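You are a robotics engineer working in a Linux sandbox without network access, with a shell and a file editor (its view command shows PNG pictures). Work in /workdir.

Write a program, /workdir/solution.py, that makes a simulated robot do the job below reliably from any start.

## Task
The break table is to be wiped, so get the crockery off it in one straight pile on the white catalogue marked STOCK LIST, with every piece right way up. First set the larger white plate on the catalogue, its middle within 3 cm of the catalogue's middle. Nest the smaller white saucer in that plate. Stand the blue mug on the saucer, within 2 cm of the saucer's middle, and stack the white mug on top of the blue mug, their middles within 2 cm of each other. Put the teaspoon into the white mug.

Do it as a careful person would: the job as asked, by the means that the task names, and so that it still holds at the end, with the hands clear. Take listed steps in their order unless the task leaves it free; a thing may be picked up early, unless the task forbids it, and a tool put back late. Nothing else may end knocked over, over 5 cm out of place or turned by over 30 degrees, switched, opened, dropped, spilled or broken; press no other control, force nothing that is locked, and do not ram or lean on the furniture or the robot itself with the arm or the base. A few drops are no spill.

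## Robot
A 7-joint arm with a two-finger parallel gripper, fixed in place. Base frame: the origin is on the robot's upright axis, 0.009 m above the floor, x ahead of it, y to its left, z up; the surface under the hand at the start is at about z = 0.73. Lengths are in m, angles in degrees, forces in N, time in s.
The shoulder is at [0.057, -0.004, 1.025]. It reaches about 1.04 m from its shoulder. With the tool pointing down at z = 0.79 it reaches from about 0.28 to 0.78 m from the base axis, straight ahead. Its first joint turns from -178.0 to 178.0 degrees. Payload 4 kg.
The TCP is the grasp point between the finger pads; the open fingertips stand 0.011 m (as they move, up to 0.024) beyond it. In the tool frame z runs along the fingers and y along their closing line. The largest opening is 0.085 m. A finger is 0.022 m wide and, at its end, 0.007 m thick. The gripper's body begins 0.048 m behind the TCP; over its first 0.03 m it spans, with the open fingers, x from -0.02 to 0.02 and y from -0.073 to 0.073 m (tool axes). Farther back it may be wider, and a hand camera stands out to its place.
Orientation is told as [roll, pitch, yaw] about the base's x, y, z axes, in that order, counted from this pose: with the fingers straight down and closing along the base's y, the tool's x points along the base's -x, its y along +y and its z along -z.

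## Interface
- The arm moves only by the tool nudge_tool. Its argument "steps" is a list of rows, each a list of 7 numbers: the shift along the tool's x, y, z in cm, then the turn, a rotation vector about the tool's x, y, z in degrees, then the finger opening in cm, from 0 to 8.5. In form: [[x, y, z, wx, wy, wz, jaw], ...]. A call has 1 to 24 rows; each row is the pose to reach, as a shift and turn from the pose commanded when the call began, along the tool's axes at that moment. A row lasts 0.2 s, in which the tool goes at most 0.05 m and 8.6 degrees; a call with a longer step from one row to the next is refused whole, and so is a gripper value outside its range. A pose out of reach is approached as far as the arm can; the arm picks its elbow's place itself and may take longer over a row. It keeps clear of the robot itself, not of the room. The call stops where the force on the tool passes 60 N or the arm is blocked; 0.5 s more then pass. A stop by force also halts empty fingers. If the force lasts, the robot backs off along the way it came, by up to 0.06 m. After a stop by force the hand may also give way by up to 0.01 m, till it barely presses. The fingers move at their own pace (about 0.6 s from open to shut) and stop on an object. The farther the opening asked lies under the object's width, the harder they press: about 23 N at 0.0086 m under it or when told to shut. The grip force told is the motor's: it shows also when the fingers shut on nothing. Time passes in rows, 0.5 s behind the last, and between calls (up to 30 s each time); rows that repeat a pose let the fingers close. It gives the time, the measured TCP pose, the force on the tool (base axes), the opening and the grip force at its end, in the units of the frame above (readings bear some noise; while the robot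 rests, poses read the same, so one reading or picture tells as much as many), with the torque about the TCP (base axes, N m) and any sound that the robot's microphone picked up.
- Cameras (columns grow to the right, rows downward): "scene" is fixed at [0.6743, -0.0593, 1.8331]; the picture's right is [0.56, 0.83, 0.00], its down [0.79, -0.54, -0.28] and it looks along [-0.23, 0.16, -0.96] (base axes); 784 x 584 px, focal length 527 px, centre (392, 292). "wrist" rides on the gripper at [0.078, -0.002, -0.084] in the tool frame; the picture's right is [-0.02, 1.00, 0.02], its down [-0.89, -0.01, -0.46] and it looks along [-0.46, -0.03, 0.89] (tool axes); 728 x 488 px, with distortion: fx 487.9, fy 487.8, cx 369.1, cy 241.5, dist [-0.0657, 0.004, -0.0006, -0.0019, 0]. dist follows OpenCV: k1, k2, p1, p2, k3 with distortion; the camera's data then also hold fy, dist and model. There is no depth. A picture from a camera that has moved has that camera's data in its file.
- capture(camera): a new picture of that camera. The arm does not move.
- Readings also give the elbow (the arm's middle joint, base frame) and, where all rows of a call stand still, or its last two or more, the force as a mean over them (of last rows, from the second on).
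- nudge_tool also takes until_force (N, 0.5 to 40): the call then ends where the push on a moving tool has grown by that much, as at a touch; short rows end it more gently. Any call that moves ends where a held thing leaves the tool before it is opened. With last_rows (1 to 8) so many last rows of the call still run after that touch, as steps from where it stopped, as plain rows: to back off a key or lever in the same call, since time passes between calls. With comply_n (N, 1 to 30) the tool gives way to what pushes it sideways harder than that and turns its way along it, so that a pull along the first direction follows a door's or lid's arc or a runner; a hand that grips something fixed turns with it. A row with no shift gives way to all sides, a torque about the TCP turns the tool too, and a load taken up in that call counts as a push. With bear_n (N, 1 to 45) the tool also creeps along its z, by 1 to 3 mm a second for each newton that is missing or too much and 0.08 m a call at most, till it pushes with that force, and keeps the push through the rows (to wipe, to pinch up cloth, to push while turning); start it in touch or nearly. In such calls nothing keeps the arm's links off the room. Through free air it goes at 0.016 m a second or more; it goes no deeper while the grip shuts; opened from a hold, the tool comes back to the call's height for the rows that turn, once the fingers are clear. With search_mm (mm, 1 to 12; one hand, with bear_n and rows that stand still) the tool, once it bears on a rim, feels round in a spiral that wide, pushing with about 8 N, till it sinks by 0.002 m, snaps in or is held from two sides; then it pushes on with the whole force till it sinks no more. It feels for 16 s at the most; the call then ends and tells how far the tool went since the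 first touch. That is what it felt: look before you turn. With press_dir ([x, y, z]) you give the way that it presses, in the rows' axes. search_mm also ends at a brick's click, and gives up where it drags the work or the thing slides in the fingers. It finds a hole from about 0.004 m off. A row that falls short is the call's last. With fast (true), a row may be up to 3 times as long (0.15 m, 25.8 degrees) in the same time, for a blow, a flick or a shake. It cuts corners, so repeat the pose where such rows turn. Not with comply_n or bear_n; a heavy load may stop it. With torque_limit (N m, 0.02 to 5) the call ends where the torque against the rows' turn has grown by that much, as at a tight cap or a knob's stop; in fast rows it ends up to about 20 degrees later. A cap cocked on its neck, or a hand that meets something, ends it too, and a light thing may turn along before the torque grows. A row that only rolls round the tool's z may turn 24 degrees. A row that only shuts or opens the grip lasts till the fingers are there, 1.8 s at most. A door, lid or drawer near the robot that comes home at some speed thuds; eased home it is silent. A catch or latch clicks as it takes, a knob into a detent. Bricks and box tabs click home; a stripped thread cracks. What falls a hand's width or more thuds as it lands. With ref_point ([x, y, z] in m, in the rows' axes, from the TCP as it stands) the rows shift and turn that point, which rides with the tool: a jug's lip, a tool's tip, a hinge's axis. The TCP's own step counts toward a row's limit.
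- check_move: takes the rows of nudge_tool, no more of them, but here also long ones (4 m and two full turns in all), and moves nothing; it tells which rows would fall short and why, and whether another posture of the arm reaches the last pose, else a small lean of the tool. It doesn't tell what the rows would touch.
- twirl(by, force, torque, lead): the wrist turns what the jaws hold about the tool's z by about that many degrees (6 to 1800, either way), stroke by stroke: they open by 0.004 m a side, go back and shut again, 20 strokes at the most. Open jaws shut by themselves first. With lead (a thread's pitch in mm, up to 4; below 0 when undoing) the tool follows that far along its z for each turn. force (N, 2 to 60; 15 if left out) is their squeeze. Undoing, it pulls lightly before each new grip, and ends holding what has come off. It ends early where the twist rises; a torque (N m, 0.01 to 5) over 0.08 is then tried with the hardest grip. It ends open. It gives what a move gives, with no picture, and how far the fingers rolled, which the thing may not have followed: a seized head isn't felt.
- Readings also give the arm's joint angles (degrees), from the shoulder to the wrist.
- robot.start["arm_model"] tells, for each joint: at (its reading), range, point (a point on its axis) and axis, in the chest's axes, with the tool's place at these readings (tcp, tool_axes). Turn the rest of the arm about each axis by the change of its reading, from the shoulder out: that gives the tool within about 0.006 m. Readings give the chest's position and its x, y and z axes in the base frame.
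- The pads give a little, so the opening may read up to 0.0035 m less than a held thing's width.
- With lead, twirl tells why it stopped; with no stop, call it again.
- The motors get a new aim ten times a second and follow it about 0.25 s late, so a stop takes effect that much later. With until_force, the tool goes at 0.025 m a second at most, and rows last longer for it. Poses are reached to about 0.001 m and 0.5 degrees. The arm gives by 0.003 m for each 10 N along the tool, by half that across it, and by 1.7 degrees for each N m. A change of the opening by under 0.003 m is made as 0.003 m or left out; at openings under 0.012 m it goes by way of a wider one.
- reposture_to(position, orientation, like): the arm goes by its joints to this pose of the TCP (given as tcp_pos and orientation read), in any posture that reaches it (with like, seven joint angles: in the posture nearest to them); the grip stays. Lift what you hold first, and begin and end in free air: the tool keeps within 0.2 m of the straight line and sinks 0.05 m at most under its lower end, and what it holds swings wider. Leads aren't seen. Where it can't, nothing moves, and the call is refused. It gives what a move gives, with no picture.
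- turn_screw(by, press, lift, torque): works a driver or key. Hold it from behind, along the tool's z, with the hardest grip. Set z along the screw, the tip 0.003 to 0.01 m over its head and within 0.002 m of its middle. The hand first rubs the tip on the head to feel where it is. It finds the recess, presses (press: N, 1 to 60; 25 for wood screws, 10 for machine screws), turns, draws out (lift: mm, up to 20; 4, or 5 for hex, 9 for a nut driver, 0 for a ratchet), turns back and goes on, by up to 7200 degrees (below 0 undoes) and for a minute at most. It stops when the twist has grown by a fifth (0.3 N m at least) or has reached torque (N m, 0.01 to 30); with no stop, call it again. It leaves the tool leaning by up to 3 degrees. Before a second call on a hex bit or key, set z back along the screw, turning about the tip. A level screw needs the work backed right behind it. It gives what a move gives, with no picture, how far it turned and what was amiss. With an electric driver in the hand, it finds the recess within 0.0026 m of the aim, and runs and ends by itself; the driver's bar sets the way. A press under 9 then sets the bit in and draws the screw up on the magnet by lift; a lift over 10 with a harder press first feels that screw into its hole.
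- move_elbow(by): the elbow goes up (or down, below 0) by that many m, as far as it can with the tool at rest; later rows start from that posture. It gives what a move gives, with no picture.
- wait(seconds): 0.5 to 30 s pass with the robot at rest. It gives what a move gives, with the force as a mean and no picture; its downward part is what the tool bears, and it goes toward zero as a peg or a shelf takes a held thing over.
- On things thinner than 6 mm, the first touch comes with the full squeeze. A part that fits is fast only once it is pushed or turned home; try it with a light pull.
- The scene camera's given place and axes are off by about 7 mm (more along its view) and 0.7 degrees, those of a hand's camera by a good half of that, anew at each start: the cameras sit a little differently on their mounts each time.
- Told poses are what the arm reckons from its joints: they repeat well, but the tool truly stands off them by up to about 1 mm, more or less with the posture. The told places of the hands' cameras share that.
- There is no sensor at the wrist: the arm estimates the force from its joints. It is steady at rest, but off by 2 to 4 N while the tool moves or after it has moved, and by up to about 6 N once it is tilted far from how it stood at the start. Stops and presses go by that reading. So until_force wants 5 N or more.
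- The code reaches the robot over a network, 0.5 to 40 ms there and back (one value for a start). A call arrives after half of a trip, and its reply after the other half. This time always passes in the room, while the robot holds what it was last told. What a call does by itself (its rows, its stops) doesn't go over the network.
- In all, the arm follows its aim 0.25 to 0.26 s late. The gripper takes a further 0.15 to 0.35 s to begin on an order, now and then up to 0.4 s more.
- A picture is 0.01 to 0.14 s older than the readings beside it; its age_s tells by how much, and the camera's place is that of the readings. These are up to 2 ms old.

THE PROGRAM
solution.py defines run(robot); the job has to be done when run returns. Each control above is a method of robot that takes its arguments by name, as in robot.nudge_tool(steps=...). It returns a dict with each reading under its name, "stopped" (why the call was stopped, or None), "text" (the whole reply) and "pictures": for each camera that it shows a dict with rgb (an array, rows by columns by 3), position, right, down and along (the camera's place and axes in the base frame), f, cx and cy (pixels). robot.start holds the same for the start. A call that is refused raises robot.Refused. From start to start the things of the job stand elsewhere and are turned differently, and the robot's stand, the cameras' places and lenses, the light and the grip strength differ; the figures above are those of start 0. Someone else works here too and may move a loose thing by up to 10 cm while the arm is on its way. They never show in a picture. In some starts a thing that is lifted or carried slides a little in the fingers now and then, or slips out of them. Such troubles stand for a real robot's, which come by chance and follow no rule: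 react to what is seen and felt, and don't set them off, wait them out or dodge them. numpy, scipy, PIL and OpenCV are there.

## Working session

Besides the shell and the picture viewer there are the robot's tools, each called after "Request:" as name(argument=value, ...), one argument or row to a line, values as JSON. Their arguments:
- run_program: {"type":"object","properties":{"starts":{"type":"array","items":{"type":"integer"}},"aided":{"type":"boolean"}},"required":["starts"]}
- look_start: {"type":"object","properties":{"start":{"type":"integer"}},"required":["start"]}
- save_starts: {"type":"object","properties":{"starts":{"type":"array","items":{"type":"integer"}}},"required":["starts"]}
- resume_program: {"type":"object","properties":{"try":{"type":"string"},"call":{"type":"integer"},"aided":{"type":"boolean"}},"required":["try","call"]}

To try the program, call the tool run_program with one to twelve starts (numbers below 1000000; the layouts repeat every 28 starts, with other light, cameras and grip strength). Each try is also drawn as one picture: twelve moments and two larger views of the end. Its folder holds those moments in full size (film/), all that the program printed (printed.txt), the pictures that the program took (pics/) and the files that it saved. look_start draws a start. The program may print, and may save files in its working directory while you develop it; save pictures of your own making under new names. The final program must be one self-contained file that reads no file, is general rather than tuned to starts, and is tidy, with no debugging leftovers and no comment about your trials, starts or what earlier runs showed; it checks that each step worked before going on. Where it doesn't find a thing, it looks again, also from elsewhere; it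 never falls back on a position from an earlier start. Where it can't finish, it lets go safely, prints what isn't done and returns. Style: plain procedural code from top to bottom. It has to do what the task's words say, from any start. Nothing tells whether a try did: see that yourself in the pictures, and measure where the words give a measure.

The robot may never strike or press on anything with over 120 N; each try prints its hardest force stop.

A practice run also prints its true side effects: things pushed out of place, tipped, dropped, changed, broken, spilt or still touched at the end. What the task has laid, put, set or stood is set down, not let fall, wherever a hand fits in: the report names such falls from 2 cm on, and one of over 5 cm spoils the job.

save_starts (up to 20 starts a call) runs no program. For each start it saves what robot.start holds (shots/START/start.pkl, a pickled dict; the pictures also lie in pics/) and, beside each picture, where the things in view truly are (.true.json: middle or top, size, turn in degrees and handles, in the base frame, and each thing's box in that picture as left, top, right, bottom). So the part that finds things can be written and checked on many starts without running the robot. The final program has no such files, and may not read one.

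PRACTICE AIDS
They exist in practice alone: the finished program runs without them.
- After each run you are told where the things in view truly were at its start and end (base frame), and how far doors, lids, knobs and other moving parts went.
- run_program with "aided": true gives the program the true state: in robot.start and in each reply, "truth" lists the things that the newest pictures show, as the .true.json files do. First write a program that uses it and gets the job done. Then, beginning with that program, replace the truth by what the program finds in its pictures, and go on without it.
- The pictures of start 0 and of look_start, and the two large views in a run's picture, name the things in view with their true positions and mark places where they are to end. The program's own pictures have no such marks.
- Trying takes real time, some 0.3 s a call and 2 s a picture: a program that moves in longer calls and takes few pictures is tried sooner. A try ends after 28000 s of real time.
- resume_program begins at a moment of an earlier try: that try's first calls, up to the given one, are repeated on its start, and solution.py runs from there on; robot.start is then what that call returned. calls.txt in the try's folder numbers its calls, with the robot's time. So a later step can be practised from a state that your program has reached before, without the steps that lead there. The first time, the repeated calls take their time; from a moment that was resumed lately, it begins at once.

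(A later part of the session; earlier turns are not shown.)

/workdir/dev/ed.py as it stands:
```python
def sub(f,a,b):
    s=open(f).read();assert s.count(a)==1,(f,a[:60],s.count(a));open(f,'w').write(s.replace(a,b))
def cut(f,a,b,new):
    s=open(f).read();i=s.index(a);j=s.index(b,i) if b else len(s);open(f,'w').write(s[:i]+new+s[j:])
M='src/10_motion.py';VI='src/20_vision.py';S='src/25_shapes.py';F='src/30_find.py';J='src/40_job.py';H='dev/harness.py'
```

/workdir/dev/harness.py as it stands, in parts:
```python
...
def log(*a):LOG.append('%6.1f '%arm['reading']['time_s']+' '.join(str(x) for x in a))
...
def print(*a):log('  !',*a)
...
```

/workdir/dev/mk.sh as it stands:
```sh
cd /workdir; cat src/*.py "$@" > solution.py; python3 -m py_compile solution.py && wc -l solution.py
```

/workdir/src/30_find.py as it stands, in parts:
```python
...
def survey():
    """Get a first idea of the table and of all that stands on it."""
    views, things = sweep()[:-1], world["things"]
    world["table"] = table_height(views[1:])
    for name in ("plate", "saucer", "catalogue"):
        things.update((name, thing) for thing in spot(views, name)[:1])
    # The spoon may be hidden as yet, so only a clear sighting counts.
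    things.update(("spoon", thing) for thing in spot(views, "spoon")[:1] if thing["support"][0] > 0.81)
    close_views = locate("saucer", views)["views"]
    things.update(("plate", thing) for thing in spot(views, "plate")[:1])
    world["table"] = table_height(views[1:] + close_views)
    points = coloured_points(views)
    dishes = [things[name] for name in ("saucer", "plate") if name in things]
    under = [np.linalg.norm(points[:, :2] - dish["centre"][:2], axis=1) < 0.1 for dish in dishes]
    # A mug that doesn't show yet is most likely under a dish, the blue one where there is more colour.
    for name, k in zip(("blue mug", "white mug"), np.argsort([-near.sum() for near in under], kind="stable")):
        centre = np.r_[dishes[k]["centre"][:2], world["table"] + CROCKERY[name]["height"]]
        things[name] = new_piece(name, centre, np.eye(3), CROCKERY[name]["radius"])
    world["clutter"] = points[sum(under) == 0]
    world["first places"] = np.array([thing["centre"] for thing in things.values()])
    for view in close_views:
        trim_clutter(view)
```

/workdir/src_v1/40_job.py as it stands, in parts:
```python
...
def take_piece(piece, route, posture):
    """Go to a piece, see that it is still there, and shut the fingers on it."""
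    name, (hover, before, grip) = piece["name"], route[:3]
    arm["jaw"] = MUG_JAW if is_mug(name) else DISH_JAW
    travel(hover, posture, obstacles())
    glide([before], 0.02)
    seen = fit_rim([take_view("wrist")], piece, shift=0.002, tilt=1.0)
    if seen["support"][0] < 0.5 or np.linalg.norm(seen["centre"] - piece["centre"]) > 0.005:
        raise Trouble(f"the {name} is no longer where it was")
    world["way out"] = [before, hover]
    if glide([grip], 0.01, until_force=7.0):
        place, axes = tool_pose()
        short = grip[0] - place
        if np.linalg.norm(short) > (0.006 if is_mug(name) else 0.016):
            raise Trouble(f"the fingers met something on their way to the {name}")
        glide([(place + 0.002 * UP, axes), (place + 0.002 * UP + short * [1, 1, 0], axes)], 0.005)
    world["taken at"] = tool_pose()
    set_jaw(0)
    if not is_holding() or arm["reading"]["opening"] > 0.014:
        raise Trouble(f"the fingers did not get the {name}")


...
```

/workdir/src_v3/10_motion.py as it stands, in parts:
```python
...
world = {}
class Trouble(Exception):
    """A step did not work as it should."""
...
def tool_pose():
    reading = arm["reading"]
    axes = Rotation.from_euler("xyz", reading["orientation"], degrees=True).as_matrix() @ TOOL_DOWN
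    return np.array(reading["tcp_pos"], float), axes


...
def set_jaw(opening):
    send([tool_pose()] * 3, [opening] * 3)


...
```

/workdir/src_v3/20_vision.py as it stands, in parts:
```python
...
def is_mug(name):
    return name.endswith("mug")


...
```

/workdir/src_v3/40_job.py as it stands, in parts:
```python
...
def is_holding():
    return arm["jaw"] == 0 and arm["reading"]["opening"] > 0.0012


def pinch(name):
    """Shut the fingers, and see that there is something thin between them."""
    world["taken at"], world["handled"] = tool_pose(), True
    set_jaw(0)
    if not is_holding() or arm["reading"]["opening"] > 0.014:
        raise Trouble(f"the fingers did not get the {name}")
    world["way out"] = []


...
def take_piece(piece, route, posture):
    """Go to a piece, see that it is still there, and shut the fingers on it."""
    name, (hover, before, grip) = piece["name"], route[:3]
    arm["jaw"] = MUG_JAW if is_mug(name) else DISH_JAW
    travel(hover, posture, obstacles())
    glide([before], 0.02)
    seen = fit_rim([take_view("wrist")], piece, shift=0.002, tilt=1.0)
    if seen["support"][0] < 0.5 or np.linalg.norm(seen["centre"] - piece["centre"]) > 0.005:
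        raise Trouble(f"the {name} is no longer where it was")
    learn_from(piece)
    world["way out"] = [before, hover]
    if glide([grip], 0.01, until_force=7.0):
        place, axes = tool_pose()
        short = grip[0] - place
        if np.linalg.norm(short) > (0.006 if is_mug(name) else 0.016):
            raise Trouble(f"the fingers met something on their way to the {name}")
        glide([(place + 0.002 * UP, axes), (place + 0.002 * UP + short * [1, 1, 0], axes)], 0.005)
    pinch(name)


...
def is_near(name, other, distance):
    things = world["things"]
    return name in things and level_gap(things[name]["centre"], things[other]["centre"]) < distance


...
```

```bash
cd /workdir && sed -i 's/\[0\] > 0.81)/[0] > 0.82)/' src/30_find.py && grep -E "~ (carry|set_down)" runs/01[689]_*/log.txt | sed 's/runs.//;s/.log.txt//' | cut -c1-150 | grep -E "carry" | head -50
```

```text
016_start14: 215.7   ~ carry saucer world [ 261. -235.  -12.] hand [1. 0. 4.] yaw -84.0 -107.0 tilt 1 2
016_start15: 117.9   ~ carry side plate world [ 36. 430.  -5.] hand [ 2. -1. -3.] yaw -91.0 -49.0 tilt 3 2
016_start15: 261.1   ~ carry mug1 world [ 57. 433.  -1.] hand [ 5. -0.  4.] yaw -90.0 -54.0 tilt 1 9
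016_start17: 203.3   ~ carry saucer world [  1.   4. 174.] hand [0. 3. 5.] yaw -97.0 -96.0 tilt 2 2
016_start19: 182.3   ~ carry side plate world [-1.  1. 29.] hand [-0. -5.  1.] yaw -86.0 -86.0 tilt 0 4
016_start19: 186.4   ~ carry side plate world [ 11. 408. -24.] hand [ -1. -19.  14.] yaw -86.0 -56.0 tilt 4 17
016_start19: 190.4   ~ carry side plate world [  4.  -1. -26.] hand [ 0. 16. -2.] yaw -56.0 -56.0 tilt 17 14
016_start19: 268.7   ~ carry saucer world [ 1. -1. 30.] hand [0. 4. 2.] yaw -86.0 -86.0 tilt 4 2
016_start21: 194.0   ~ carry saucer world [ 1.  0. 31.] hand [1. 4. 2.] yaw -94.0 -95.0 tilt 3 1
016_start23: 235.3   ~ carry saucer world [ 257. -221.   -1.] hand [0. 0. 5.] yaw -83.0 -138.0 tilt 1 1
016_start26: 122.8   ~ carry side plate world [ 79. 411.  -2.] hand [-0. -2. -4.] yaw -97.0 -61.0 tilt 1 2
016_start26: 199.5   ~ carry saucer world [ 0.  0. 57.] hand [1. 4. 1.] yaw -96.0 -97.0 tilt 4 1
016_start26: 203.4   ~ carry saucer world [ 202. -280.   -2.] hand [-1.  1.  5.] yaw -97.0 -111.0 tilt 1 2
016_start26: 342.2   ~ carry mug1 world [ 97. 413.  -2.] hand [3. 1. 2.] yaw -97.0 -65.0 tilt 2 5
016_start27: 415.7   ~ carry teaspoon world [-4. -1.  0.] hand [ 5.  1. 77.] yaw 27.0 29.0 tilt 1 5
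016_start27: 472.6   ~ carry teaspoon world [  -9.  -29. -332.] hand [ 38.  27. 343.] yaw 29.0 66.0 tilt 4 164
018_start46: 234.2   ~ carry saucer world [-1.  0. 46.] hand [-0.  3.  2.] yaw -90.0 -89.0 tilt 3 1
018_start46: 237.6   ~ carry saucer world [ 222. -243.   -3.] hand [-2.  1.  7.] yaw -89.0 -142.0 tilt 1 2
018_start47: 204.8   ~ carry saucer world [ 249. -231.   -4.] hand [ 1. -0.  7.] yaw -86.0 -124.0 tilt 1 2
018_start49: 204.4   ~ carry saucer world [ 1.  0. 29.] hand [0. 4. 2.] yaw -94.0 -94.0 tilt 5 1
018_start51: 371.5   ~ carry mug1 world [  0. 412.   0.] hand [3. 0. 3.] yaw -86.0 -58.0 tilt 5 11
019_start53: 171.8   ~ carry saucer world [ 225. -277.   -2.] hand [1. 2. 6.] yaw -92.0 -112.0 tilt 1 2
019_start54: 126.8   ~ carry side plate world [ 78. 414.  -1.] hand [ 1. -1. -3.] yaw -96.0 -66.0 tilt 1 2
019_start54: 197.7   ~ carry saucer world [ 195. -282.   -4.] hand [0. 1. 4.] yaw -96.0 -110.0 tilt 2 1
019_start54: 608.7   ~ carry teaspoon world [-6. 12.  0.] hand [  8.   3. 110.] yaw -114.0 -114.0 tilt 2 18
019_start55: 419.2   ~ carry teaspoon world [-10.  -2.   0.] hand [ 9.  2. 84.] yaw 27.0 29.0 tilt 0 0
019_start56: 156.4   ~ carry side plate world [ 46. 418.  -9.] hand [ 0. -2. -5.] yaw -93.0 -32.0 tilt 2 3
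019_start56: 417.3   ~ carry teaspoon world [ 20. -12.   0.] hand [25. -0. 99.] yaw 148.0 139.0 tilt 0 18
019_start58: 197.0   ~ carry saucer world [  0.   1. 109.] hand [-0.  4.  1.] yaw -89.0 -89.0 tilt 2 1
019_start60: 174.7   ~ carry saucer world [ 257. -243.   -7.] hand [-0.  2. 10.] yaw -86.0 -128.0 tilt 2 2
019_start60: 296.1   ~ carry mug1 world [ 31. 451.  -1.] hand [ 3. -0.  2.] yaw -87.0 -30.0 tilt 3 6
019_start61: 373.1   ~ carry mug1 world [  6.  -5. 195.] hand [6. 0. 5.] yaw -96.0 -93.0 tilt 0 8
```

```bash
cd /workdir && awk '$1>385 && $1<560' runs/016_start27/log.txt | cut -c1-170
```

```text
 389.0     reposture [-54.   9.  11. 100. 124. -74. -79.] None
 391.5 measure 44 spoon [0.576, -0.215, 0.755] err [-0.1  2.1 -2.5] tilt 0.0/0 yaw -0 sup [0.87] su 0.0 size 1.036
 391.5 route 126 0.18 [ -26.   39.   -3.   78.    2.   63. -129.]
 400.9     send put_spoon [0.5554, -0.226, 0.8975] F [-0.6, -1.9, 0.6] o 0.085 0.0  
 403.0     send put_spoon [0.5554, -0.2261, 0.8979] F [-0.6, -1.9, 0.5] o 0.0246 0.0  
 407.3     send put_spoon [0.5546, -0.225, 0.8082] F [-1.0, -0.7, 0.5] o 0.0246 0.0  
 412.0     send put_spoon [0.5555, -0.2254, 0.7808] F [-0.4, -2.4, 2.2] o 0.0246 0.0 stopped in row 21: the force on the tool changed by as much as was ask 
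 412.7     send put_spoon [0.5555, -0.2256, 0.7819] F [0.2, -1.7, -0.7] o 0.0246 0.1  
 414.2     send put_spoon [0.5555, -0.2256, 0.782] F [0.3, -1.8, -0.7] o 0.0082 22.6  
 415.7   ~ carry teaspoon world [-4. -1.  0.] hand [ 5.  1. 77.] yaw 27.0 29.0 tilt 1 5
 415.7     send carry [0.5555, -0.2249, 0.859] F [0.5, -0.8, 0.2] o 0.0 16.0 stopped in row 5: the held thing left the tool; the commanded pose is  
 415.7   ! Setback with the spoon: the spoon slipped out of the fingers
 417.2     send let_go [0.5555, -0.225, 0.8591] F [0.4, -0.9, 0.3] o 0.0218 0.0  
 425.6 measure 47 white mug [0.702, 0.095, 1.023] err [-0.   0.7 -1.5] tilt 0.3/0 yaw 2 sup [0.99 1.  ] su 1.3 size 1.025
 442.6     reposture [-61.   8.   5. 101. 124. -73. -79.] None
 445.1 measure 49 spoon [0.57, -0.215, 0.753] err [-1.2  1.6 -2.9] tilt 0.0/5 yaw -0 sup [0.84] su 0.0 size 1.056
 445.1 route 126 0.18 [ -27.   39.   -3.   79.    2.   62. -128.]
 454.4     send put_spoon [0.5492, -0.2273, 0.897] F [1.1, -1.2, -2.5] o 0.085 0.1  
 456.3     send put_spoon [0.5491, -0.2271, 0.8968] F [0.9, -1.0, -2.4] o 0.0242 0.1  
 460.7     send put_spoon [0.5495, -0.2271, 0.8057] F [-0.4, -0.4, 1.1] o 0.0242 0.0  
 465.0     send put_spoon [0.5503, -0.227, 0.7808] F [0.2, -0.5, 3.8] o 0.0242 0.1 stopped in row 19: the force on the tool changed by as much as was ask 
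 465.7     send put_spoon [0.5504, -0.227, 0.7819] F [0.8, 0.1, -0.7] o 0.0242 0.1  
 467.2     send put_spoon [0.5504, -0.227, 0.7819] F [0.8, 0.0, -0.7] o 0.0082 22.6  
 471.1     send carry [0.5476, -0.226, 1.1128] F [0.0, -1.7, 0.0] o 0.0082 23.0  
 472.6   ~ carry teaspoon world [  -9.  -29. -332.] hand [ 38.  27. 343.] yaw 29.0 66.0 tilt 4 164
 472.6     send carry [0.5724, -0.1814, 1.1194] F [-0.7, -0.5, -1.9] o 0.0 17.5 stopped in row 6: the held thing left the tool; the commanded pose is  
 472.6   ! Setback with the spoon: the spoon slipped out of the fingers
 474.1     send let_go [0.5725, -0.1812, 1.1194] F [-0.8, -0.7, -1.8] o 0.0218 0.1  
 482.0 measure 52 white mug [0.702, 0.095, 1.023] err [-0.2  0.4 -1.8] tilt 0.4/0 yaw 2 sup [1. 1.] su 0.5 size 1.025
 497.2     reposture [-59.   8.  11. 101. 124. -74. -78.] None
 499.7 measure 54 spoon [0.555, -0.241, 0.759] err [-2.7  1.8  5.3] tilt 14.0/176 yaw 0 sup [0.79] su 0.0 size 1.004
 499.7 route 126 0.0 [ -3.  42.  32.  77.  -8.  64. -83.]
 507.1     send put_spoon [0.5495, -0.2563, 0.908] F [-1.6, 0.1, -1.4] o 0.085 0.0  
 509.4     send put_spoon [0.5496, -0.2556, 0.9079] F [-1.6, -0.5, -0.5] o 0.0246 0.2  
 513.8     send put_spoon [0.5488, -0.2558, 0.8172] F [-1.2, -1.2, -0.6] o 0.0246 0.1  
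 520.1     send put_spoon [0.5492, -0.2555, 0.7828] F [-1.9, -0.9, 0.8] o 0.0246 0.2 stopped in row 3: the force on the tool changed by as much as was aske 
 520.8     send put_spoon [0.5486, -0.2563, 0.7837] F [0.4, 0.9, -0.5] o 0.0246 0.1  
 522.3     send put_spoon [0.5486, -0.2563, 0.7836] F [0.3, 1.1, -0.4] o 0.0082 23.1  
 526.2     send carry [0.5488, -0.2549, 1.1136] F [-0.5, -0.8, -1.9] o 0.0082 22.5  
 534.2     send carry [0.7244, 0.0971, 1.1244] F [-0.6, -4.3, 1.0] o 0.0082 22.8  
 543.2     send put_spoon [0.7116, 0.0956, 1.0272] F [1.8, -4.6, 3.0] o 0.0082 23.1  
 544.8   ~ put_spoon teaspoon world [ 5.  2. -8.] hand [-6. -0.  9.] yaw -173.0 -172.0 tilt 124 124
 544.8     send put_spoon [0.7109, 0.0963, 1.0277] F [-0.2, -2.8, 5.8] o 0.0238 0.2  
 548.1     send put_spoon [0.638, 0.0849, 1.1262] F [1.0, -3.1, 1.7] o 0.0246 0.0  
 557.9     reposture [ 7. 20. -2. 65.  0. 69.  0.] None
```

```bash
cd /workdir && python3 - <<'E'
import glob,re,numpy as np
for f in sorted(glob.glob('runs/01[12689]_*/log.txt')):
    for l in open(f):
        m=re.search(r'~ (\S+) (.*) world \[(.*?)\]',l)
        if m and m[1] not in('carry','set_down'):
            v=np.array(m[3].split(),float)
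            if np.linalg.norm(v[:2])>15:print(f[5:-8],l.strip()[:110])
E
cat > dev/x3.py <<'E'

# own test: lays the plate off the middle and overlooks that till a mug stands on it, to practise rebuilding the pile
X={};_seat=seat_of;_seated=is_seated;_move=move_piece;_learn=learn_arm
def learn_arm(robot):_learn(robot);X.clear()
def move_piece(piece,target):
    n=piece['name']
    if n=='plate' and 'off' not in X:X['off']=True;target=target+[-.01,.028,0]
    _move(piece,target)
    if n=='blue mug' and X['off']:X['off']=False;raise Trouble('test')
def is_seated(piece,support,strict):return piece['name']=='plate' and X.get('off') or _seated(piece,support,strict)
CPU_CAP=400
E
sh dev/mk.sh dev/harness.py dev/x3.py
```

```text
012_start14 272.0   ~ locate mug0 world [ 17. -44.   0.] hand [ 156.   20. -165.] yaw -84.0 -84.0 tilt 0 0
012_start14 275.6   ~ take_piece mug0 world [ 14. -35.   0.] hand [-202.   16.  104.] yaw -84.0 -83.0 tilt 0 0
016_start19 136.8   ~ let_go side plate world [  -9. -409.   48.] hand [ 2. -9.  4.] yaw -50.0 -86.0 tilt 1 4
016_start20 231.4   ~ take_piece mug0 world [ 17. -74.   0.] hand [-13.  67. -62.] yaw -91.0 -90.0 tilt 0 0
016_start20 233.3   ~ locate mug0 world [  4. -19.   0.] hand [ 13.  58. 108.] yaw -90.0 -90.0 tilt 0 0
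016_start23 291.4   ~ take_piece mug0 world [ 44. -54.   0.] hand [ 21.  69. -45.] yaw -83.0 -81.0 tilt 0 0
016_start27 328.5   ~ take_piece mug1 world [-15. -95.   0.] hand [ 50.  89. -35.] yaw -89.0 -89.0 tilt 0 0
016_start5 321.1   ~ take_piece mug1 world [ 41. -80.   0.] hand [ 81.  59. -15.] yaw -96.0 -95.0 tilt 0 0
018_start44 252.3   ~ take_piece mug0 world [ 18. -54.   0.] hand [ 25.  57. -43.] yaw -93.0 -94.0 tilt 0 0
018_start44 256.1   ~ locate mug0 world [  7. -20.   0.] hand [ -6. -19.  97.] yaw -94.0 -94.0 tilt 0 0
018_start51 277.8   ~ locate mug0 world [ 10. -43.   0.] hand [ 170.   11. -176.] yaw -83.0 -83.0 tilt 0 0
018_start51 280.6   ~ locate mug0 world [ 11. -52.   0.] hand [-226.   13.   99.] yaw -83.0 -82.0 tilt 0 0
019_start52 297.0   ~ take_piece mug0 world [  5. -51.   0.] hand [ -5.  46. -57.] yaw -94.0 -94.0 tilt 0 0
019_start57 217.7   ~ take_piece mug0 world [  7. -61.   1.] hand [-25.  42. -52.] yaw -84.0 -85.0 tilt 0 1
1613 solution.py
```

Request:
run_program(
  starts=[63,64,65,66],
  aided=true,
)

```text
start 63: the program ran to its end; ended at 860 s after 333 calls; force stops 0; side effects: none; picture: runs/020_start63/film.png
truly, at the start (base frame, m): side plate middle [0.679, -0.355, 0.818], turned -91.0 degrees; stock catalogue middle [0.719, 0.052, 0.769], turned -83.0 degrees; saucer middle [0.505, 0.307, 0.816], turned -91.0 degrees; mug middle [0.504, 0.29, 0.762], turned -91.0 degrees; teaspoon middle [0.557, -0.234, 0.723], turned -104.0 degrees; pencil box middle [0.65, 0.368, 0.742], turned -52.0 degrees
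truly, at the end (base frame, m): side plate middle [0.725, 0.049, 0.785], turned -50.0 degrees; stock catalogue middle [0.72, 0.052, 0.77], turned -83.0 degrees; saucer middle [0.73, 0.054, 0.791], turned 105.0 degrees; mug middle [0.735, 0.038, 0.834], turned -73.0 degrees; mug middle [0.74, 0.04, 0.922], turned -57.0 degrees; teaspoon middle [0.747, 0.065, 0.943], turned -146.0 degrees
blue mug: test|Done.|VERDICT ok [6, 7, 1, 1, 19] [15, 6, 43, 88, 21] [0, 0, 0, 0, 2, 63] cpu 100

start 64: the program ran to its end; ended at 488 s after 194 calls; force stops 0; side effects: none; picture: runs/020_start64/film.png
truly, at the start (base frame, m): side plate middle [0.704, 0.009, 0.828], turned -83.0 degrees; stock catalogue middle [0.69, 0.419, 0.779], turned -75.0 degrees; saucer middle [0.443, 0.644, 0.827], turned -83.0 degrees; mug middle [0.445, 0.626, 0.772], turned -83.0 degrees; mug middle [0.706, -0.008, 0.772], turned -83.0 degrees; teaspoon middle [0.597, 0.22, 0.733], turned -9.0 degrees
truly, at the end (base frame, m): side plate middle [0.688, 0.451, 0.796], turned -17.0 degrees; stock catalogue middle [0.69, 0.419, 0.781], turned -75.0 degrees; saucer middle [0.688, 0.451, 0.802], turned -107.0 degrees; mug middle [0.463, 0.578, 0.772], turned -95.0 degrees; mug middle [0.706, -0.008, 0.772], turned -83.0 degrees; teaspoon middle [0.597, 0.22, 0.733], turned -9.0 degrees
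blue mug: test|plate: no room for the hand|plate: no room for the hand|plate: no room for the hand|plate: no room for the hand|plate: no room for the hand|Not done, not in place: plate, saucer, blue mug, white mug, spoon|VERDICT BAD [32, 0, 266, 633, 236] [15, 6, -30, 0, -39] [0, 0, 0, 0, 0, 0] cpu 72

start 65: the program ran to its end; ended at 825 s after 278 calls; force stops 0; side effects: none; picture: runs/020_start65/film.png
truly, at the start (base frame, m): side plate middle [0.732, -0.359, 0.835], turned -85.0 degrees; stock catalogue middle [0.734, 0.056, 0.786], turned -77.0 degrees; saucer middle [0.493, 0.293, 0.833], turned -86.0 degrees; mug middle [0.494, 0.275, 0.779], turned -85.0 degrees; teaspoon middle [0.549, -0.013, 0.739], turned 139.0 degrees
truly, at the end (base frame, m): side plate middle [0.664, 0.026, 0.803], turned -41.0 degrees; stock catalogue middle [0.733, 0.055, 0.786], turned -77.0 degrees; saucer middle [0.668, 0.029, 0.809], turned -132.0 degrees; mug middle [0.5, 0.275, 0.779], turned -70.0 degrees; mug middle [0.733, -0.376, 0.779], turned -85.0 degrees; teaspoon middle [0.549, -0.013, 0.739], turned 139.0 degrees
est|plate: the fingers met something on their way to the saucer|plate: no room for the hand|plate: the fingers met something on their way to the saucer|plate: the fingers met something on their way to the saucer|plate: the fingers met something on their way to the saucer|Not done, not in place: plate, saucer, blue mug, white mug, spoon|VERDICT BAD [75, 5, 315, 692, 391] [17, 6, -30, 0, -40] [0, 0, 0, 0, 0, 0] cpu 119

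start 66: the program ran to its end; ended at 804 s after 326 calls; force stops 0; side effects: none; picture: runs/020_start66/film.png
truly, at the start (base frame, m): side plate middle [0.678, -0.089, 0.835], turned -92.0 degrees; stock catalogue middle [0.73, 0.329, 0.784], turned -84.0 degrees; saucer middle [0.516, 0.598, 0.833], turned -92.0 degrees; mug middle [0.515, 0.581, 0.777], turned -92.0 degrees; mug middle [0.677, -0.107, 0.777], turned -92.0 degrees; teaspoon middle [0.47, -0.075, 0.737], turned 92.0 degrees
truly, at the end (base frame, m): side plate middle [0.739, 0.33, 0.802], turned -32.0 degrees; stock catalogue middle [0.73, 0.33, 0.786], turned -84.0 degrees; saucer middle [0.745, 0.333, 0.808], turned 176.0 degrees; mug middle [0.74, 0.317, 0.851], turned -109.0 degrees; mug middle [0.759, 0.32, 0.942], turned -51.0 degrees; teaspoon middle [0.772, 0.333, 0.965], turned 174.0 degrees
blue mug: test|blue mug: the blue mug is no longer where it was|Done.|VERDICT ok [9, 7, 1, 2, 24] [16, 6, 43, 91, 23] [0, 0, 0, 0, 4, 65] cpu 125
```

```bash
cd /workdir && sed -n '/test/,$p' runs/020_start64/log.txt | grep -v send | cut -c1-150 | head -24; echo; sed -n '/test/,$p' runs/020_start65/log.txt | grep -B9 -A3 "met something" | cut -c1-150 | head -60
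```

```text
 256.1   ! Setback with the blue mug: test
 260.6 measure 32 blue mug [0.689, 0.451, 0.891] err [ 1.9 -0.7 -0.4] tilt 1.1/0 yaw -1 sup [1. 1.] su 0.7 size 0.962
 267.8 measure 35 plate [0.69, 0.451, 0.803] err [ 1.2  0.6 -2.1] tilt 1.7/0 yaw 17 sup [0.96 0.65] su 2.2 size 0.968
 274.4 measure 37 blue mug [0.689, 0.452, 0.89] err [ 1.8  0.  -0.9] tilt 1.0/0 yaw 1 sup [1. 1.] su 0.7 size 0.963
 274.4 route 430 0.03 [35. 50. -5. 44. -1. 61. 14.]
 290.9 held 40 blue mug [0.464, 0.599, 0.996] err [0.8 1.1 0.2] tilt 1.5/1 yaw 3 sup [0.96 0.8 ] su 0.1 size 0.963 | expected err [ 2.1 -1.2 -0.9] til
 300.3 held 41 blue mug [0.464, 0.597, 0.832] err [ 0.2  1.7 -0.2] tilt 0.4/1 yaw 4 sup [0.95 0.75] su 0.1 size 0.963 | expected err [ 0.2  1.7 -0.5] 
 317.1 measure 42 plate [0.689, 0.451, 0.804] err [ 1.  -0.3 -1.1] tilt 0.1/0 yaw 17 sup [0.98 0.93] su 0.5 size 0.967
 325.4 measure 45 plate [0.689, 0.451, 0.806] err [ 0.6 -0.3  0. ] tilt 0.1/0 yaw 17 sup [0.97 0.94] su 0.9 size 0.965
 331.2 measure 47 saucer [0.688, 0.452, 0.81] err [ 0.4  0.6 -1.4] tilt 0.5/0 yaw 107 sup [1. 1.] su 0.5 size 0.967
 331.2   ! Setback with the plate: no room for the hand
 336.5 measure 49 plate [0.69, 0.451, 0.806] err [ 1.7 -0.1  0.6] tilt 0.2/0 yaw 17 sup [0.98 0.93] su 1.0 size 0.965
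 342.1 measure 51 saucer [0.689, 0.451, 0.811] err [ 1.1  0.3 -1. ] tilt 0.3/0 yaw 107 sup [1. 1.] su 1.0 size 0.966
 342.1   ! Setback with the plate: no room for the hand
 355.6     reposture [  43.   21.  -13.   92. -115.  -38.   99.] None
 357.8 measure 53 plate [0.691, 0.451, 0.804] err [ 2.5 -0.2 -1.8] tilt 1.7/0 yaw 17 sup [0.96 0.78] su 2.3 size 0.967
 369.8     reposture [ 47.  35.  13.  50.   2.  72. -23.] None
 382.1     reposture [  43.   21.  -13.   93. -114.  -38.   98.] None
 385.1 measure 55 saucer [0.689, 0.451, 0.811] err [ 1.  -0.1 -0.5] tilt 0.4/0 yaw 107 sup [1. 1.] su 0.4 size 0.966
 385.1   ! Setback with the plate: no room for the hand
 394.3     reposture [36. 35.  1. 49. -1. 70.  1.] None
 398.8 measure 57 plate [0.689, 0.45, 0.805] err [ 1.4 -0.7 -0. ] tilt 0.2/0 yaw 17 sup [0.97 0.93] su 1.4 size 0.966
 404.8 measure 59 saucer [0.689, 0.451, 0.811] err [ 0.7  0.5 -0.9] tilt 0.4/0 yaw 107 sup [1. 1.] su 0.9 size 0.966
 404.8   ! Setback with the plate: no room for the hand

 493.3 measure 47 saucer [0.668, 0.044, 0.818] err [-0.7  0.4 -0.6] tilt 0.6/0 yaw 130 sup [1. 1.] su 0.5 size 0.980
 493.3 route 10 12.9 [ 39.  78.  49.  19.  -1. 109. -17.]
 496.0     send take_piece [0.5752, -0.0469, 1.1223] F [1.1, -1.5, -0.9] o 0.0259 0.0  
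 505.4     reposture [ 52.  49.  54.  51.  13. 103.  -6.] None
 508.0     send take_piece [0.666, 0.1558, 0.9063] F [1.4, -1.2, -0.4] o 0.0256 0.0  
 509.7     send take_piece [0.6677, 0.1559, 0.8566] F [2.2, -0.2, -1.6] o 0.0259 0.0  
 512.0   ~ take_piece side plate world [-2. -6. -1.] hand [ -3.   3. -20.] yaw -39.0 -41.0 tilt 0 0
 512.0   ~ take_piece saucer world [-1. -6.  0.] hand [ -2.   3. -20.] yaw -130.0 -131.0 tilt 0 0
 512.0     send take_piece [0.6681, 0.1363, 0.8416] F [2.1, -1.9, 1.3] o 0.0256 0.1 stopped in row 6: the force on the tool changed by as much as was 
 512.0   ! Setback with the plate: the fingers met something on their way to the saucer
 514.5     send let_go [0.6681, 0.1556, 0.9065] F [1.5, 0.6, -0.4] o 0.0259 0.1  
 520.2     reposture [ 4. 13.  0. 82. -0. 59.  1.] None
 531.8     reposture [  34.   15.   -9.   99. -118.  -69.   75.] None
--
 605.5     reposture [-29.  16.   8.  98. 119. -70. -75.] None
 607.6 measure 56 saucer [0.667, 0.039, 0.818] err [-0.9  0.6 -0.8] tilt 0.5/0 yaw 131 sup [1. 1.] su 0.2 size 0.980
 607.6 route 10 12.88 [ 42.  78.  61.  23. -10. 107. -14.]
 610.2     send take_piece [0.5725, -0.0538, 1.1226] F [0.5, -1.5, -0.4] o 0.0268 0.1  
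 619.5     reposture [ 55.  52.  65.  51.   5. 102.  -1.] None
 622.2     send take_piece [0.6653, 0.1499, 0.9064] F [2.5, -0.4, 0.4] o 0.0268 0.0  
 623.9     send take_piece [0.6672, 0.1507, 0.8567] F [2.7, -0.9, -0.6] o 0.0268 0.1  
 626.1   ~ take_piece saucer world [-1. -4.  0.] hand [ -1.   2. -22.] yaw -131.0 -132.0 tilt 0 0
 626.1     send take_piece [0.667, 0.1308, 0.8418] F [2.1, -1.4, 2.2] o 0.0265 0.0 stopped in row 6: the force on the tool changed by as much as was a
 626.1   ! Setback with the plate: the fingers met something on their way to the saucer
 628.6     send let_go [0.6658, 0.1506, 0.9058] F [2.7, -0.7, -0.4] o 0.0268 0.0  
 634.9     reposture [ 4. 13.  1. 83. -1. 59.  1.] None
 648.8     reposture [-29.  15.   8.  98. 119. -69. -75.] None
--
 677.7 measure 61 saucer [0.666, 0.035, 0.818] err [-0.4  0.8 -0.7] tilt 0.6/0 yaw 132 sup [1. 1.] su 0.5 size 0.980
 677.7 route 10 12.87 [ 44.  82.  85.  25. -32. 108.  -8.]
 680.2     send take_piece [0.5709, -0.0531, 1.122] F [0.8, 0.3, -0.4] o 0.0256 0.0  
 691.3     reposture [ 57.  60.  91.  51. -15. 104.  12.] None
 694.0     send take_piece [0.6655, 0.1449, 0.9063] F [1.9, -1.3, 0.1] o 0.0256 0.0  
 695.7     send take_piece [0.666, 0.1465, 0.8567] F [1.6, -1.4, -0.1] o 0.0256 0.0  
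 697.9   ~ take_piece side plate world [ 0. -4. -1.] hand [ -0.   1. -20.] yaw -41.0 -41.0 tilt 0 0
 697.9   ~ take_piece saucer world [ 1. -4.  0.] hand [  1.   2. -21.] yaw -132.0 -132.0 tilt 0 0
 697.9     send take_piece [0.6663, 0.1277, 0.8418] F [2.8, -0.9, 0.2] o 0.0256 0.0 stopped in row 6: the force on the tool changed by as much as was 
 697.9   ! Setback with the plate: the fingers met something on their way to the saucer
 700.4     send let_go [0.6667, 0.1458, 0.9063] F [2.5, -0.1, -0.5] o 0.0256 0.1  
 707.1     reposture [ 21.  15.  13.  80.   8.  63. -28.] None
 718.7     reposture [-21.  15.  11.  92. 128. -68. -87.] None
--
 731.8     reposture [ 21.  16.  12.  79.   8.  63. -28.] None
 743.9     reposture [-22.  16.   9.  92. 129. -68. -88.] None
 746.0 measure 66 saucer [0.667, 0.031, 0.818] err [-0.9  1.  -0.7] tilt 0.7/0 yaw 132 sup [1. 1.] su 0.1 size 0.980
 746.0 route 10 12.96 [  31.   73.   -4.   25. -133. -109.  -29.]
 748.2     send take_piece [0.5848, -0.0475, 1.122] F [0.1, -1.6, -0.9] o 0.0265 0.1  
 762.0     reposture [  29.   43.   -7.   50. -131. -114.  -26.] None
 764.5     send take_piece [0.6671, 0.143, 0.9068] F [2.1, -0.9, 0.2] o 0.0265 0.0  
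 766.2     send take_piece [0.6662, 0.1424, 0.8567] F [1.8, -1.2, -0.3] o 0.0265 0.0  
 768.5     send take_piece [0.6672, 0.123, 0.8411] F [3.0, 0.6, 0.2] o 0.0265 0.0 stopped in row 6: the force on the tool changed by as much as was as
 768.5   ! Setback with the plate: the fingers met something on their way to the saucer
 771.0     send let_go [0.667, 0.1429, 0.907] F [2.3, 0.2, -1.7] o 0.0265 0.0  
 785.8     reposture [ 3. 13.  1. 82. -1. 59.  2.] None
 799.5     reposture [  43.   16.   -4.  105. -110.  -71.   64.] None
```

```bash
cd /workdir && for s in 63 66; do sed -n '/test/,$p' runs/020_start$s/log.txt | grep -m1 -A22 "measure.* saucer" | cut -c1-150 ; echo; done; sed -n '/test/,$p' runs/020_start65/log.txt | awk '$1<490' | grep -m1 -A22 "measure.* saucer" | cut -c1-150
```

```text
 427.7 measure 47 saucer [0.709, 0.08, 0.801] err [-0.8 -0.7  0.5] tilt 0.4/0 yaw 108 sup [1. 1.] su 1.6 size 0.967
 427.7 route 10 12.66 [ -21.   70.    6.   34.  130.  -98. -153.]
 431.4     send take_piece [0.7085, -0.0291, 0.8897] F [-1.5, 1.8, 0.8] o 0.0264 0.1  
 433.1     send take_piece [0.7092, -0.0298, 0.8392] F [-0.5, 1.3, 0.4] o 0.0259 0.1  
 435.9     send take_piece [0.7105, 0.0062, 0.8166] F [-1.7, 2.4, 1.5] o 0.0259 0.1 stopped in row 8: the force on the tool changed by as much as was 
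 437.3     send take_piece [0.7091, 0.0074, 0.8179] F [-3.4, 0.3, -1.0] o 0.0259 0.1  
 439.0   ~ take_piece saucer world [0. 5. 3.] hand [-0. -2.  4.] yaw -108.0 -108.0 tilt 0 6
 439.0     send take_piece [0.7093, 0.0076, 0.8209] F [-0.9, 1.3, 3.1] o 0.0035 36.4  
 441.7   ~ carry saucer world [-1. -4. 78.] hand [-1. 16.  6.] yaw -108.0 -109.0 tilt 6 22
 441.7     send carry [0.7089, 0.0098, 0.917] F [-0.7, 0.7, -2.5] o 0.0019 34.3  
 449.5     send carry [0.6406, -0.1523, 0.8615] F [-0.3, 1.8, -1.6] o 0.0019 34.1  
 449.5 held 50 saucer [0.696, -0.202, 0.858] err [-6.1  5.4  3.4] tilt 1.7/2 yaw 108 sup [1.   0.99] su 1.1 size 0.967 | expected err [-8.6  6.5  8.5]
 455.7     send carry [0.6412, -0.156, 0.7726] F [-1.1, 1.5, -1.5] o 0.0019 34.3  
 460.1   ~ set_down saucer world [  2.  -1. -15.] hand [-0. -8. -2.] yaw 120.0 120.0 tilt 12 3
 460.1     send set_down [0.6411, -0.1557, 0.748] F [-0.5, 0.1, 2.3] o 0.0019 33.6 stopped in row 19: the force on the tool changed by as much as was 
 462.2     send set_down [0.6423, -0.1575, 0.751] F [-2.4, 2.5, -0.1] o 0.016 1.4  
 465.5     send set_down [0.6015, -0.1203, 0.8312] F [-1.3, 1.4, 1.1] o 0.016 0.0  
 479.7     reposture [-29.   7. -13. 112. 113. -36. -87.] None
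 482.1 measure 52 plate [0.708, 0.08, 0.793] err [-0.6  0.6 -1.9] tilt 1.8/0 yaw 45 sup [0.82 0.84] su 1.6 size 0.969
 485.4     send None [0.5915, 0.0198, 1.1073] F [0.6, 0.7, -0.1] o 0.0848 0.2  
 491.8     reposture [ 4. 21. -0. 74.  0. 60.  0.] None
 493.5     send None [0.654, 0.0473, 0.9982] F [-0.4, 0.8, 0.1] o 0.0848 0.0  
 504.9     reposture [-27.   7. -11. 112. 114. -36. -88.] None

 319.2 measure 47 saucer [0.723, 0.357, 0.818] err [ 0.5 -0.8  0.1] tilt 1.1/0 yaw 123 sup [1. 1.] su 0.4 size 1.003
 319.2 route 10 6.19 [  4.  61.   8.  51. -58.  77.  20.]
 321.9     send take_piece [0.6089, 0.2955, 1.1193] F [1.0, -2.5, -0.3] o 0.0256 0.0  
 326.6     reposture [  4.  43.   7.  49. -54.  89.   4.] None
 328.9     send take_piece [0.7216, 0.2447, 0.9078] F [1.5, -2.0, 1.9] o 0.0256 0.1  
 330.6     send take_piece [0.7226, 0.2452, 0.8567] F [0.9, -2.1, 2.8] o 0.0256 0.1  
 333.7     send take_piece [0.7249, 0.2826, 0.8328] F [0.9, -0.4, 3.6] o 0.0252 0.1 stopped in row 8: the force on the tool changed by as much as was 
 335.0     send take_piece [0.7237, 0.281, 0.834] F [1.1, -1.4, 1.9] o 0.0256 0.1  
 336.7   ~ take_piece saucer world [0. 5. 2.] hand [-0. -3.  3.] yaw -123.0 -123.0 tilt 0 4
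 336.7     send take_piece [0.7236, 0.2812, 0.835] F [1.0, -1.7, 4.0] o 0.0036 26.3  
 339.4   ~ carry saucer world [-1. -5. 82.] hand [-0. 20.  8.] yaw -123.0 -125.0 tilt 4 24
 339.4     send carry [0.7226, 0.284, 0.9387] F [1.2, -1.9, -3.3] o 0.002 24.2  
 343.2     send carry [0.5856, 0.0184, 0.8787] F [1.1, -0.4, -0.5] o 0.002 24.4  
 343.2 held 50 saucer [0.651, 0.06, 0.872] err [-5.9 -5.2  3.3] tilt 3.8/4 yaw 123 sup [1.   0.98] su 1.4 size 1.003 | expected err [-7.  -7.9 10.7] t
 348.8     send carry [0.5876, 0.0182, 0.7866] F [0.8, -2.4, 0.5] o 0.002 24.7  
 353.9   ~ set_down saucer world [  3.   2. -17.] hand [ -1. -12.  -2.] yaw 178.0 179.0 tilt 11 1
 353.9     send set_down [0.5879, 0.0179, 0.7572] F [-0.4, -2.1, 2.7] o 0.002 24.4 stopped in row 23: the force on the tool changed by as much as was 
 356.0     send set_down [0.5897, 0.0196, 0.7606] F [-0.4, -2.3, -0.6] o 0.016 0.1  
 359.4     send set_down [0.5417, -0.0106, 0.8386] F [0.7, -2.3, -0.6] o 0.016 0.1  
 369.3     reposture [ 25.  12.  -3. 103.  -1.  11.   2.] None
 371.5 measure 52 plate [0.722, 0.357, 0.812] err [ 0.1 -0.2 -0.4] tilt 0.9/0 yaw 45 sup [0.99 0.97] su 1.1 size 1.006
 374.4     send None [0.6739, 0.3024, 1.0135] F [0.1, -0.4, -0.6] o 0.0852 0.0  
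 379.0 measure 55 plate [0.722, 0.357, 0.812] err [ 0.3 -0.3 -0.3] tilt 0.9/0 yaw 45 sup [1.   0.97] su 0.3 size 1.006
```

```bash
cd /workdir && python3 - <<'E'
exec(open('dev/ed.py').read())
sub(J,'''    world["taken at"], world["handled"] = tool_pose(), True
    set_jaw(0)
''','''    world["taken at"] = tool_pose()
    set_jaw(0)
    world["handled"] |= is_holding()
''')
sub(J,'''    world["way out"] = [before, hover]
''','''    world["way out"], world["handled"] = [before, hover], is_near(name, "catalogue", 0.13)
''')
E
cat > dev/x4.py <<'E'

# own test: reports a mishap after each mug is set, so that the pile is gone over again from below
X=set();_move=move_piece;_learn=learn_arm
def learn_arm(robot):_learn(robot);X.clear()
def move_piece(piece,target):
    n=piece['name'];_move(piece,target)
    if is_mug(n) and n not in X:X.add(n);raise Trouble('test')
CPU_CAP=400
E
sh dev/mk.sh dev/harness.py dev/x4.py
```

```text
1611 solution.py
```

Request:
run_program(
  starts=[67,68,69,70,71,73],
  aided=true,
)

```text
start 67: the program ran to its end; ended at 647 s after 264 calls; force stops 0; side effects: none; picture: runs/021_start67/film.png
truly, at the start (base frame, m): side plate middle [0.707, -0.073, 0.824], turned -86.0 degrees; stock catalogue middle [0.71, 0.34, 0.774], turned -78.0 degrees; saucer middle [0.471, 0.577, 0.822], turned -85.0 degrees; mug middle [0.472, 0.56, 0.767], turned -86.0 degrees; mug middle [0.709, -0.091, 0.767], turned -86.0 degrees; teaspoon middle [0.704, 0.084, 0.728], turned -90.0 degrees
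truly, at the end (base frame, m): side plate middle [0.711, 0.341, 0.791], turned -39.0 degrees; stock catalogue middle [0.71, 0.34, 0.776], turned -78.0 degrees; saucer middle [0.712, 0.339, 0.797], turned -118.0 degrees; mug middle [0.702, 0.327, 0.84], turned -127.0 degrees; mug middle [0.725, 0.328, 0.93], turned -47.0 degrees; teaspoon middle [0.726, 0.36, 0.952], turned -124.0 degrees
blue mug: the blue mug slipped out of the fingers|blue mug: the blue mug is no longer where it was|blue mug: test|white mug: test|Done.|VERDICT ok [1, 2, 2, 0, 23] [15, 6, 43, 90, 22] [0, 0, 0, 0, 2, 65] cpu 120

start 68: the program ran to its end; ended at 1558 s after 558 calls; force stops 0; side effects: none; picture: runs/021_start68/film.png
truly, at the start (base frame, m): side plate middle [0.643, -0.117, 0.859], turned -92.0 degrees; stock catalogue middle [0.691, 0.313, 0.807], turned -84.0 degrees; saucer middle [0.468, 0.586, 0.857], turned -92.0 degrees; mug middle [0.468, 0.568, 0.8], turned -92.0 degrees; mug middle [0.642, -0.135, 0.8], turned -92.0 degrees; teaspoon middle [0.473, 0.238, 0.758], turned 8.0 degrees
truly, at the end (base frame, m): side plate middle [0.69, 0.316, 0.825], turned -46.0 degrees; stock catalogue middle [0.691, 0.313, 0.808], turned -84.0 degrees; saucer middle [0.696, 0.319, 0.831], turned -124.0 degrees; mug middle [0.686, 0.302, 0.876], turned -125.0 degrees; mug middle [0.708, 0.303, 0.969], turned -51.0 degrees; teaspoon middle [0.473, 0.238, 0.758], turned 8.0 degrees
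blue mug: test|white mug: test|saucer: the saucer is not to be seen|saucer: no room for the hand|saucer: the saucer is not to be seen|saucer: the saucer is not to be seen|saucer: no room for the hand|saucer: no room for the hand|Not done, not in place: saucer, blue mug, white mug, spoon|VERDICT BAD [3, 7, 2, 0, 237] [17, 6, 45, 93, -211] [0, 0, 0, 0, 1, 0] cpu 359

start 69: the program ran to its end; ended at 548 s after 221 calls; force stops 0; side effects: none; picture: runs/021_start69/film.png
truly, at the start (base frame, m): side plate middle [0.712, -0.06, 0.849], turned -87.0 degrees; stock catalogue middle [0.725, 0.369, 0.798], turned -79.0 degrees; saucer middle [0.482, 0.621, 0.847], turned -87.0 degrees; mug middle [0.483, 0.602, 0.79], turned -87.0 degrees; mug middle [0.713, -0.078, 0.79], turned -87.0 degrees; teaspoon middle [0.503, 0.138, 0.749], turned -125.0 degrees
truly, at the end (base frame, m): side plate middle [0.73, 0.371, 0.815], turned -88.0 degrees; stock catalogue middle [0.725, 0.369, 0.799], turned -79.0 degrees; saucer middle [0.732, 0.371, 0.822], turned -118.0 degrees; mug middle [0.727, 0.353, 0.866], turned -107.0 degrees; mug middle [0.745, 0.357, 0.959], turned -48.0 degrees; teaspoon middle [0.745, 0.389, 0.981], turned -122.0 degrees
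blue mug: the blue mug is no longer where it was|blue mug: test|white mug: test|Done.|VERDICT ok [5, 2, 1, 0, 22] [16, 7, 44, 93, 22] [0, 0, 0, 0, 2, 64] cpu 86

start 70: the program ran to its end; ended at 664 s after 237 calls; force stops 0; side effects: none; picture: runs/021_start70/film.png
truly, at the start (base frame, m): side plate middle [0.716, -0.244, 0.848], turned -84.0 degrees; stock catalogue middle [0.704, 0.177, 0.797], turned -76.0 degrees; saucer middle [0.452, 0.41, 0.846], turned -84.0 degrees; mug middle [0.453, 0.393, 0.79], turned -84.0 degrees; mug middle [0.718, -0.262, 0.79], turned -84.0 degrees; teaspoon middle [0.593, -0.036, 0.75], turned 174.0 degrees
truly, at the end (base frame, m): side plate middle [0.707, 0.174, 0.815], turned -48.0 degrees; stock catalogue middle [0.704, 0.177, 0.799], turned -76.0 degrees; saucer middle [0.707, 0.175, 0.821], turned -108.0 degrees; mug middle [0.702, 0.159, 0.864], turned -109.0 degrees; mug middle [0.721, 0.163, 0.956], turned -47.0 degrees; teaspoon middle [0.731, 0.182, 0.979], turned -165.0 degrees
blue mug: test|white mug: test|Done.|VERDICT ok [4, 1, 1, 1, 23] [16, 6, 43, 92, 23] [0, 0, 0, 0, 1, 68] cpu 87

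start 71: the program ran to its end; ended at 747 s after 278 calls; force stops 0; side effects: none; picture: runs/021_start71/film.png
truly, at the start (base frame, m): side plate middle [0.708, -0.144, 0.859], turned -90.0 degrees; stock catalogue middle [0.744, 0.283, 0.808], turned -82.0 degrees; saucer middle [0.515, 0.548, 0.858], turned -90.0 degrees; mug middle [0.515, 0.529, 0.801], turned -90.0 degrees; mug middle [0.708, -0.162, 0.801], turned -90.0 degrees; teaspoon middle [0.525, 0.199, 0.76], turned 128.0 degrees
truly, at the end (base frame, m): side plate middle [0.748, 0.282, 0.826], turned -48.0 degrees; stock catalogue middle [0.744, 0.283, 0.809], turned -82.0 degrees; saucer middle [0.749, 0.283, 0.832], turned -112.0 degrees; mug middle [0.743, 0.266, 0.876], turned -113.0 degrees; mug middle [0.762, 0.268, 0.968], turned -55.0 degrees; teaspoon middle [0.774, 0.279, 0.991], turned 171.0 degrees; empty snack jar middle [0.971, 0.042, 0.883], turned -26.0 degrees
blue mug: test|white mug: test|spoon: the spoon slipped out of the fingers|Done.|VERDICT ok [4, 1, 1, 1, 23] [17, 6, 44, 92, 23] [0, 0, 0, 0, 4, 63] cpu 151

start 73: the program ran to its end; ended at 690 s after 235 calls; force stops 0; side effects: none; picture: runs/021_start73/film.png
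truly, at the start (base frame, m): side plate middle [0.581, -0.482, 0.85], turned -97.0 degrees; stock catalogue middle [0.667, -0.063, 0.799], turned -89.0 degrees; saucer middle [0.47, 0.226, 0.849], turned -97.0 degrees; mug middle [0.468, 0.208, 0.792], turned -97.0 degrees; mug middle [0.579, -0.5, 0.792], turned -97.0 degrees; teaspoon middle [0.392, -0.43, 0.751], turned 113.0 degrees
truly, at the end (base frame, m): side plate middle [0.66, -0.063, 0.817], turned -65.0 degrees; stock catalogue middle [0.667, -0.063, 0.801], turned -89.0 degrees; saucer middle [0.663, -0.062, 0.823], turned -152.0 degrees; mug middle [0.656, -0.08, 0.867], turned -111.0 degrees; mug middle [0.674, -0.079, 0.96], turned -55.0 degrees; teaspoon middle [0.685, -0.078, 0.984], turned 143.0 degrees
blue mug: test|white mug: test|Done.|VERDICT ok [7, 3, 1, 1, 26] [16, 6, 44, 93, 24] [0, 0, 0, 0, 3, 68] cpu 84
```

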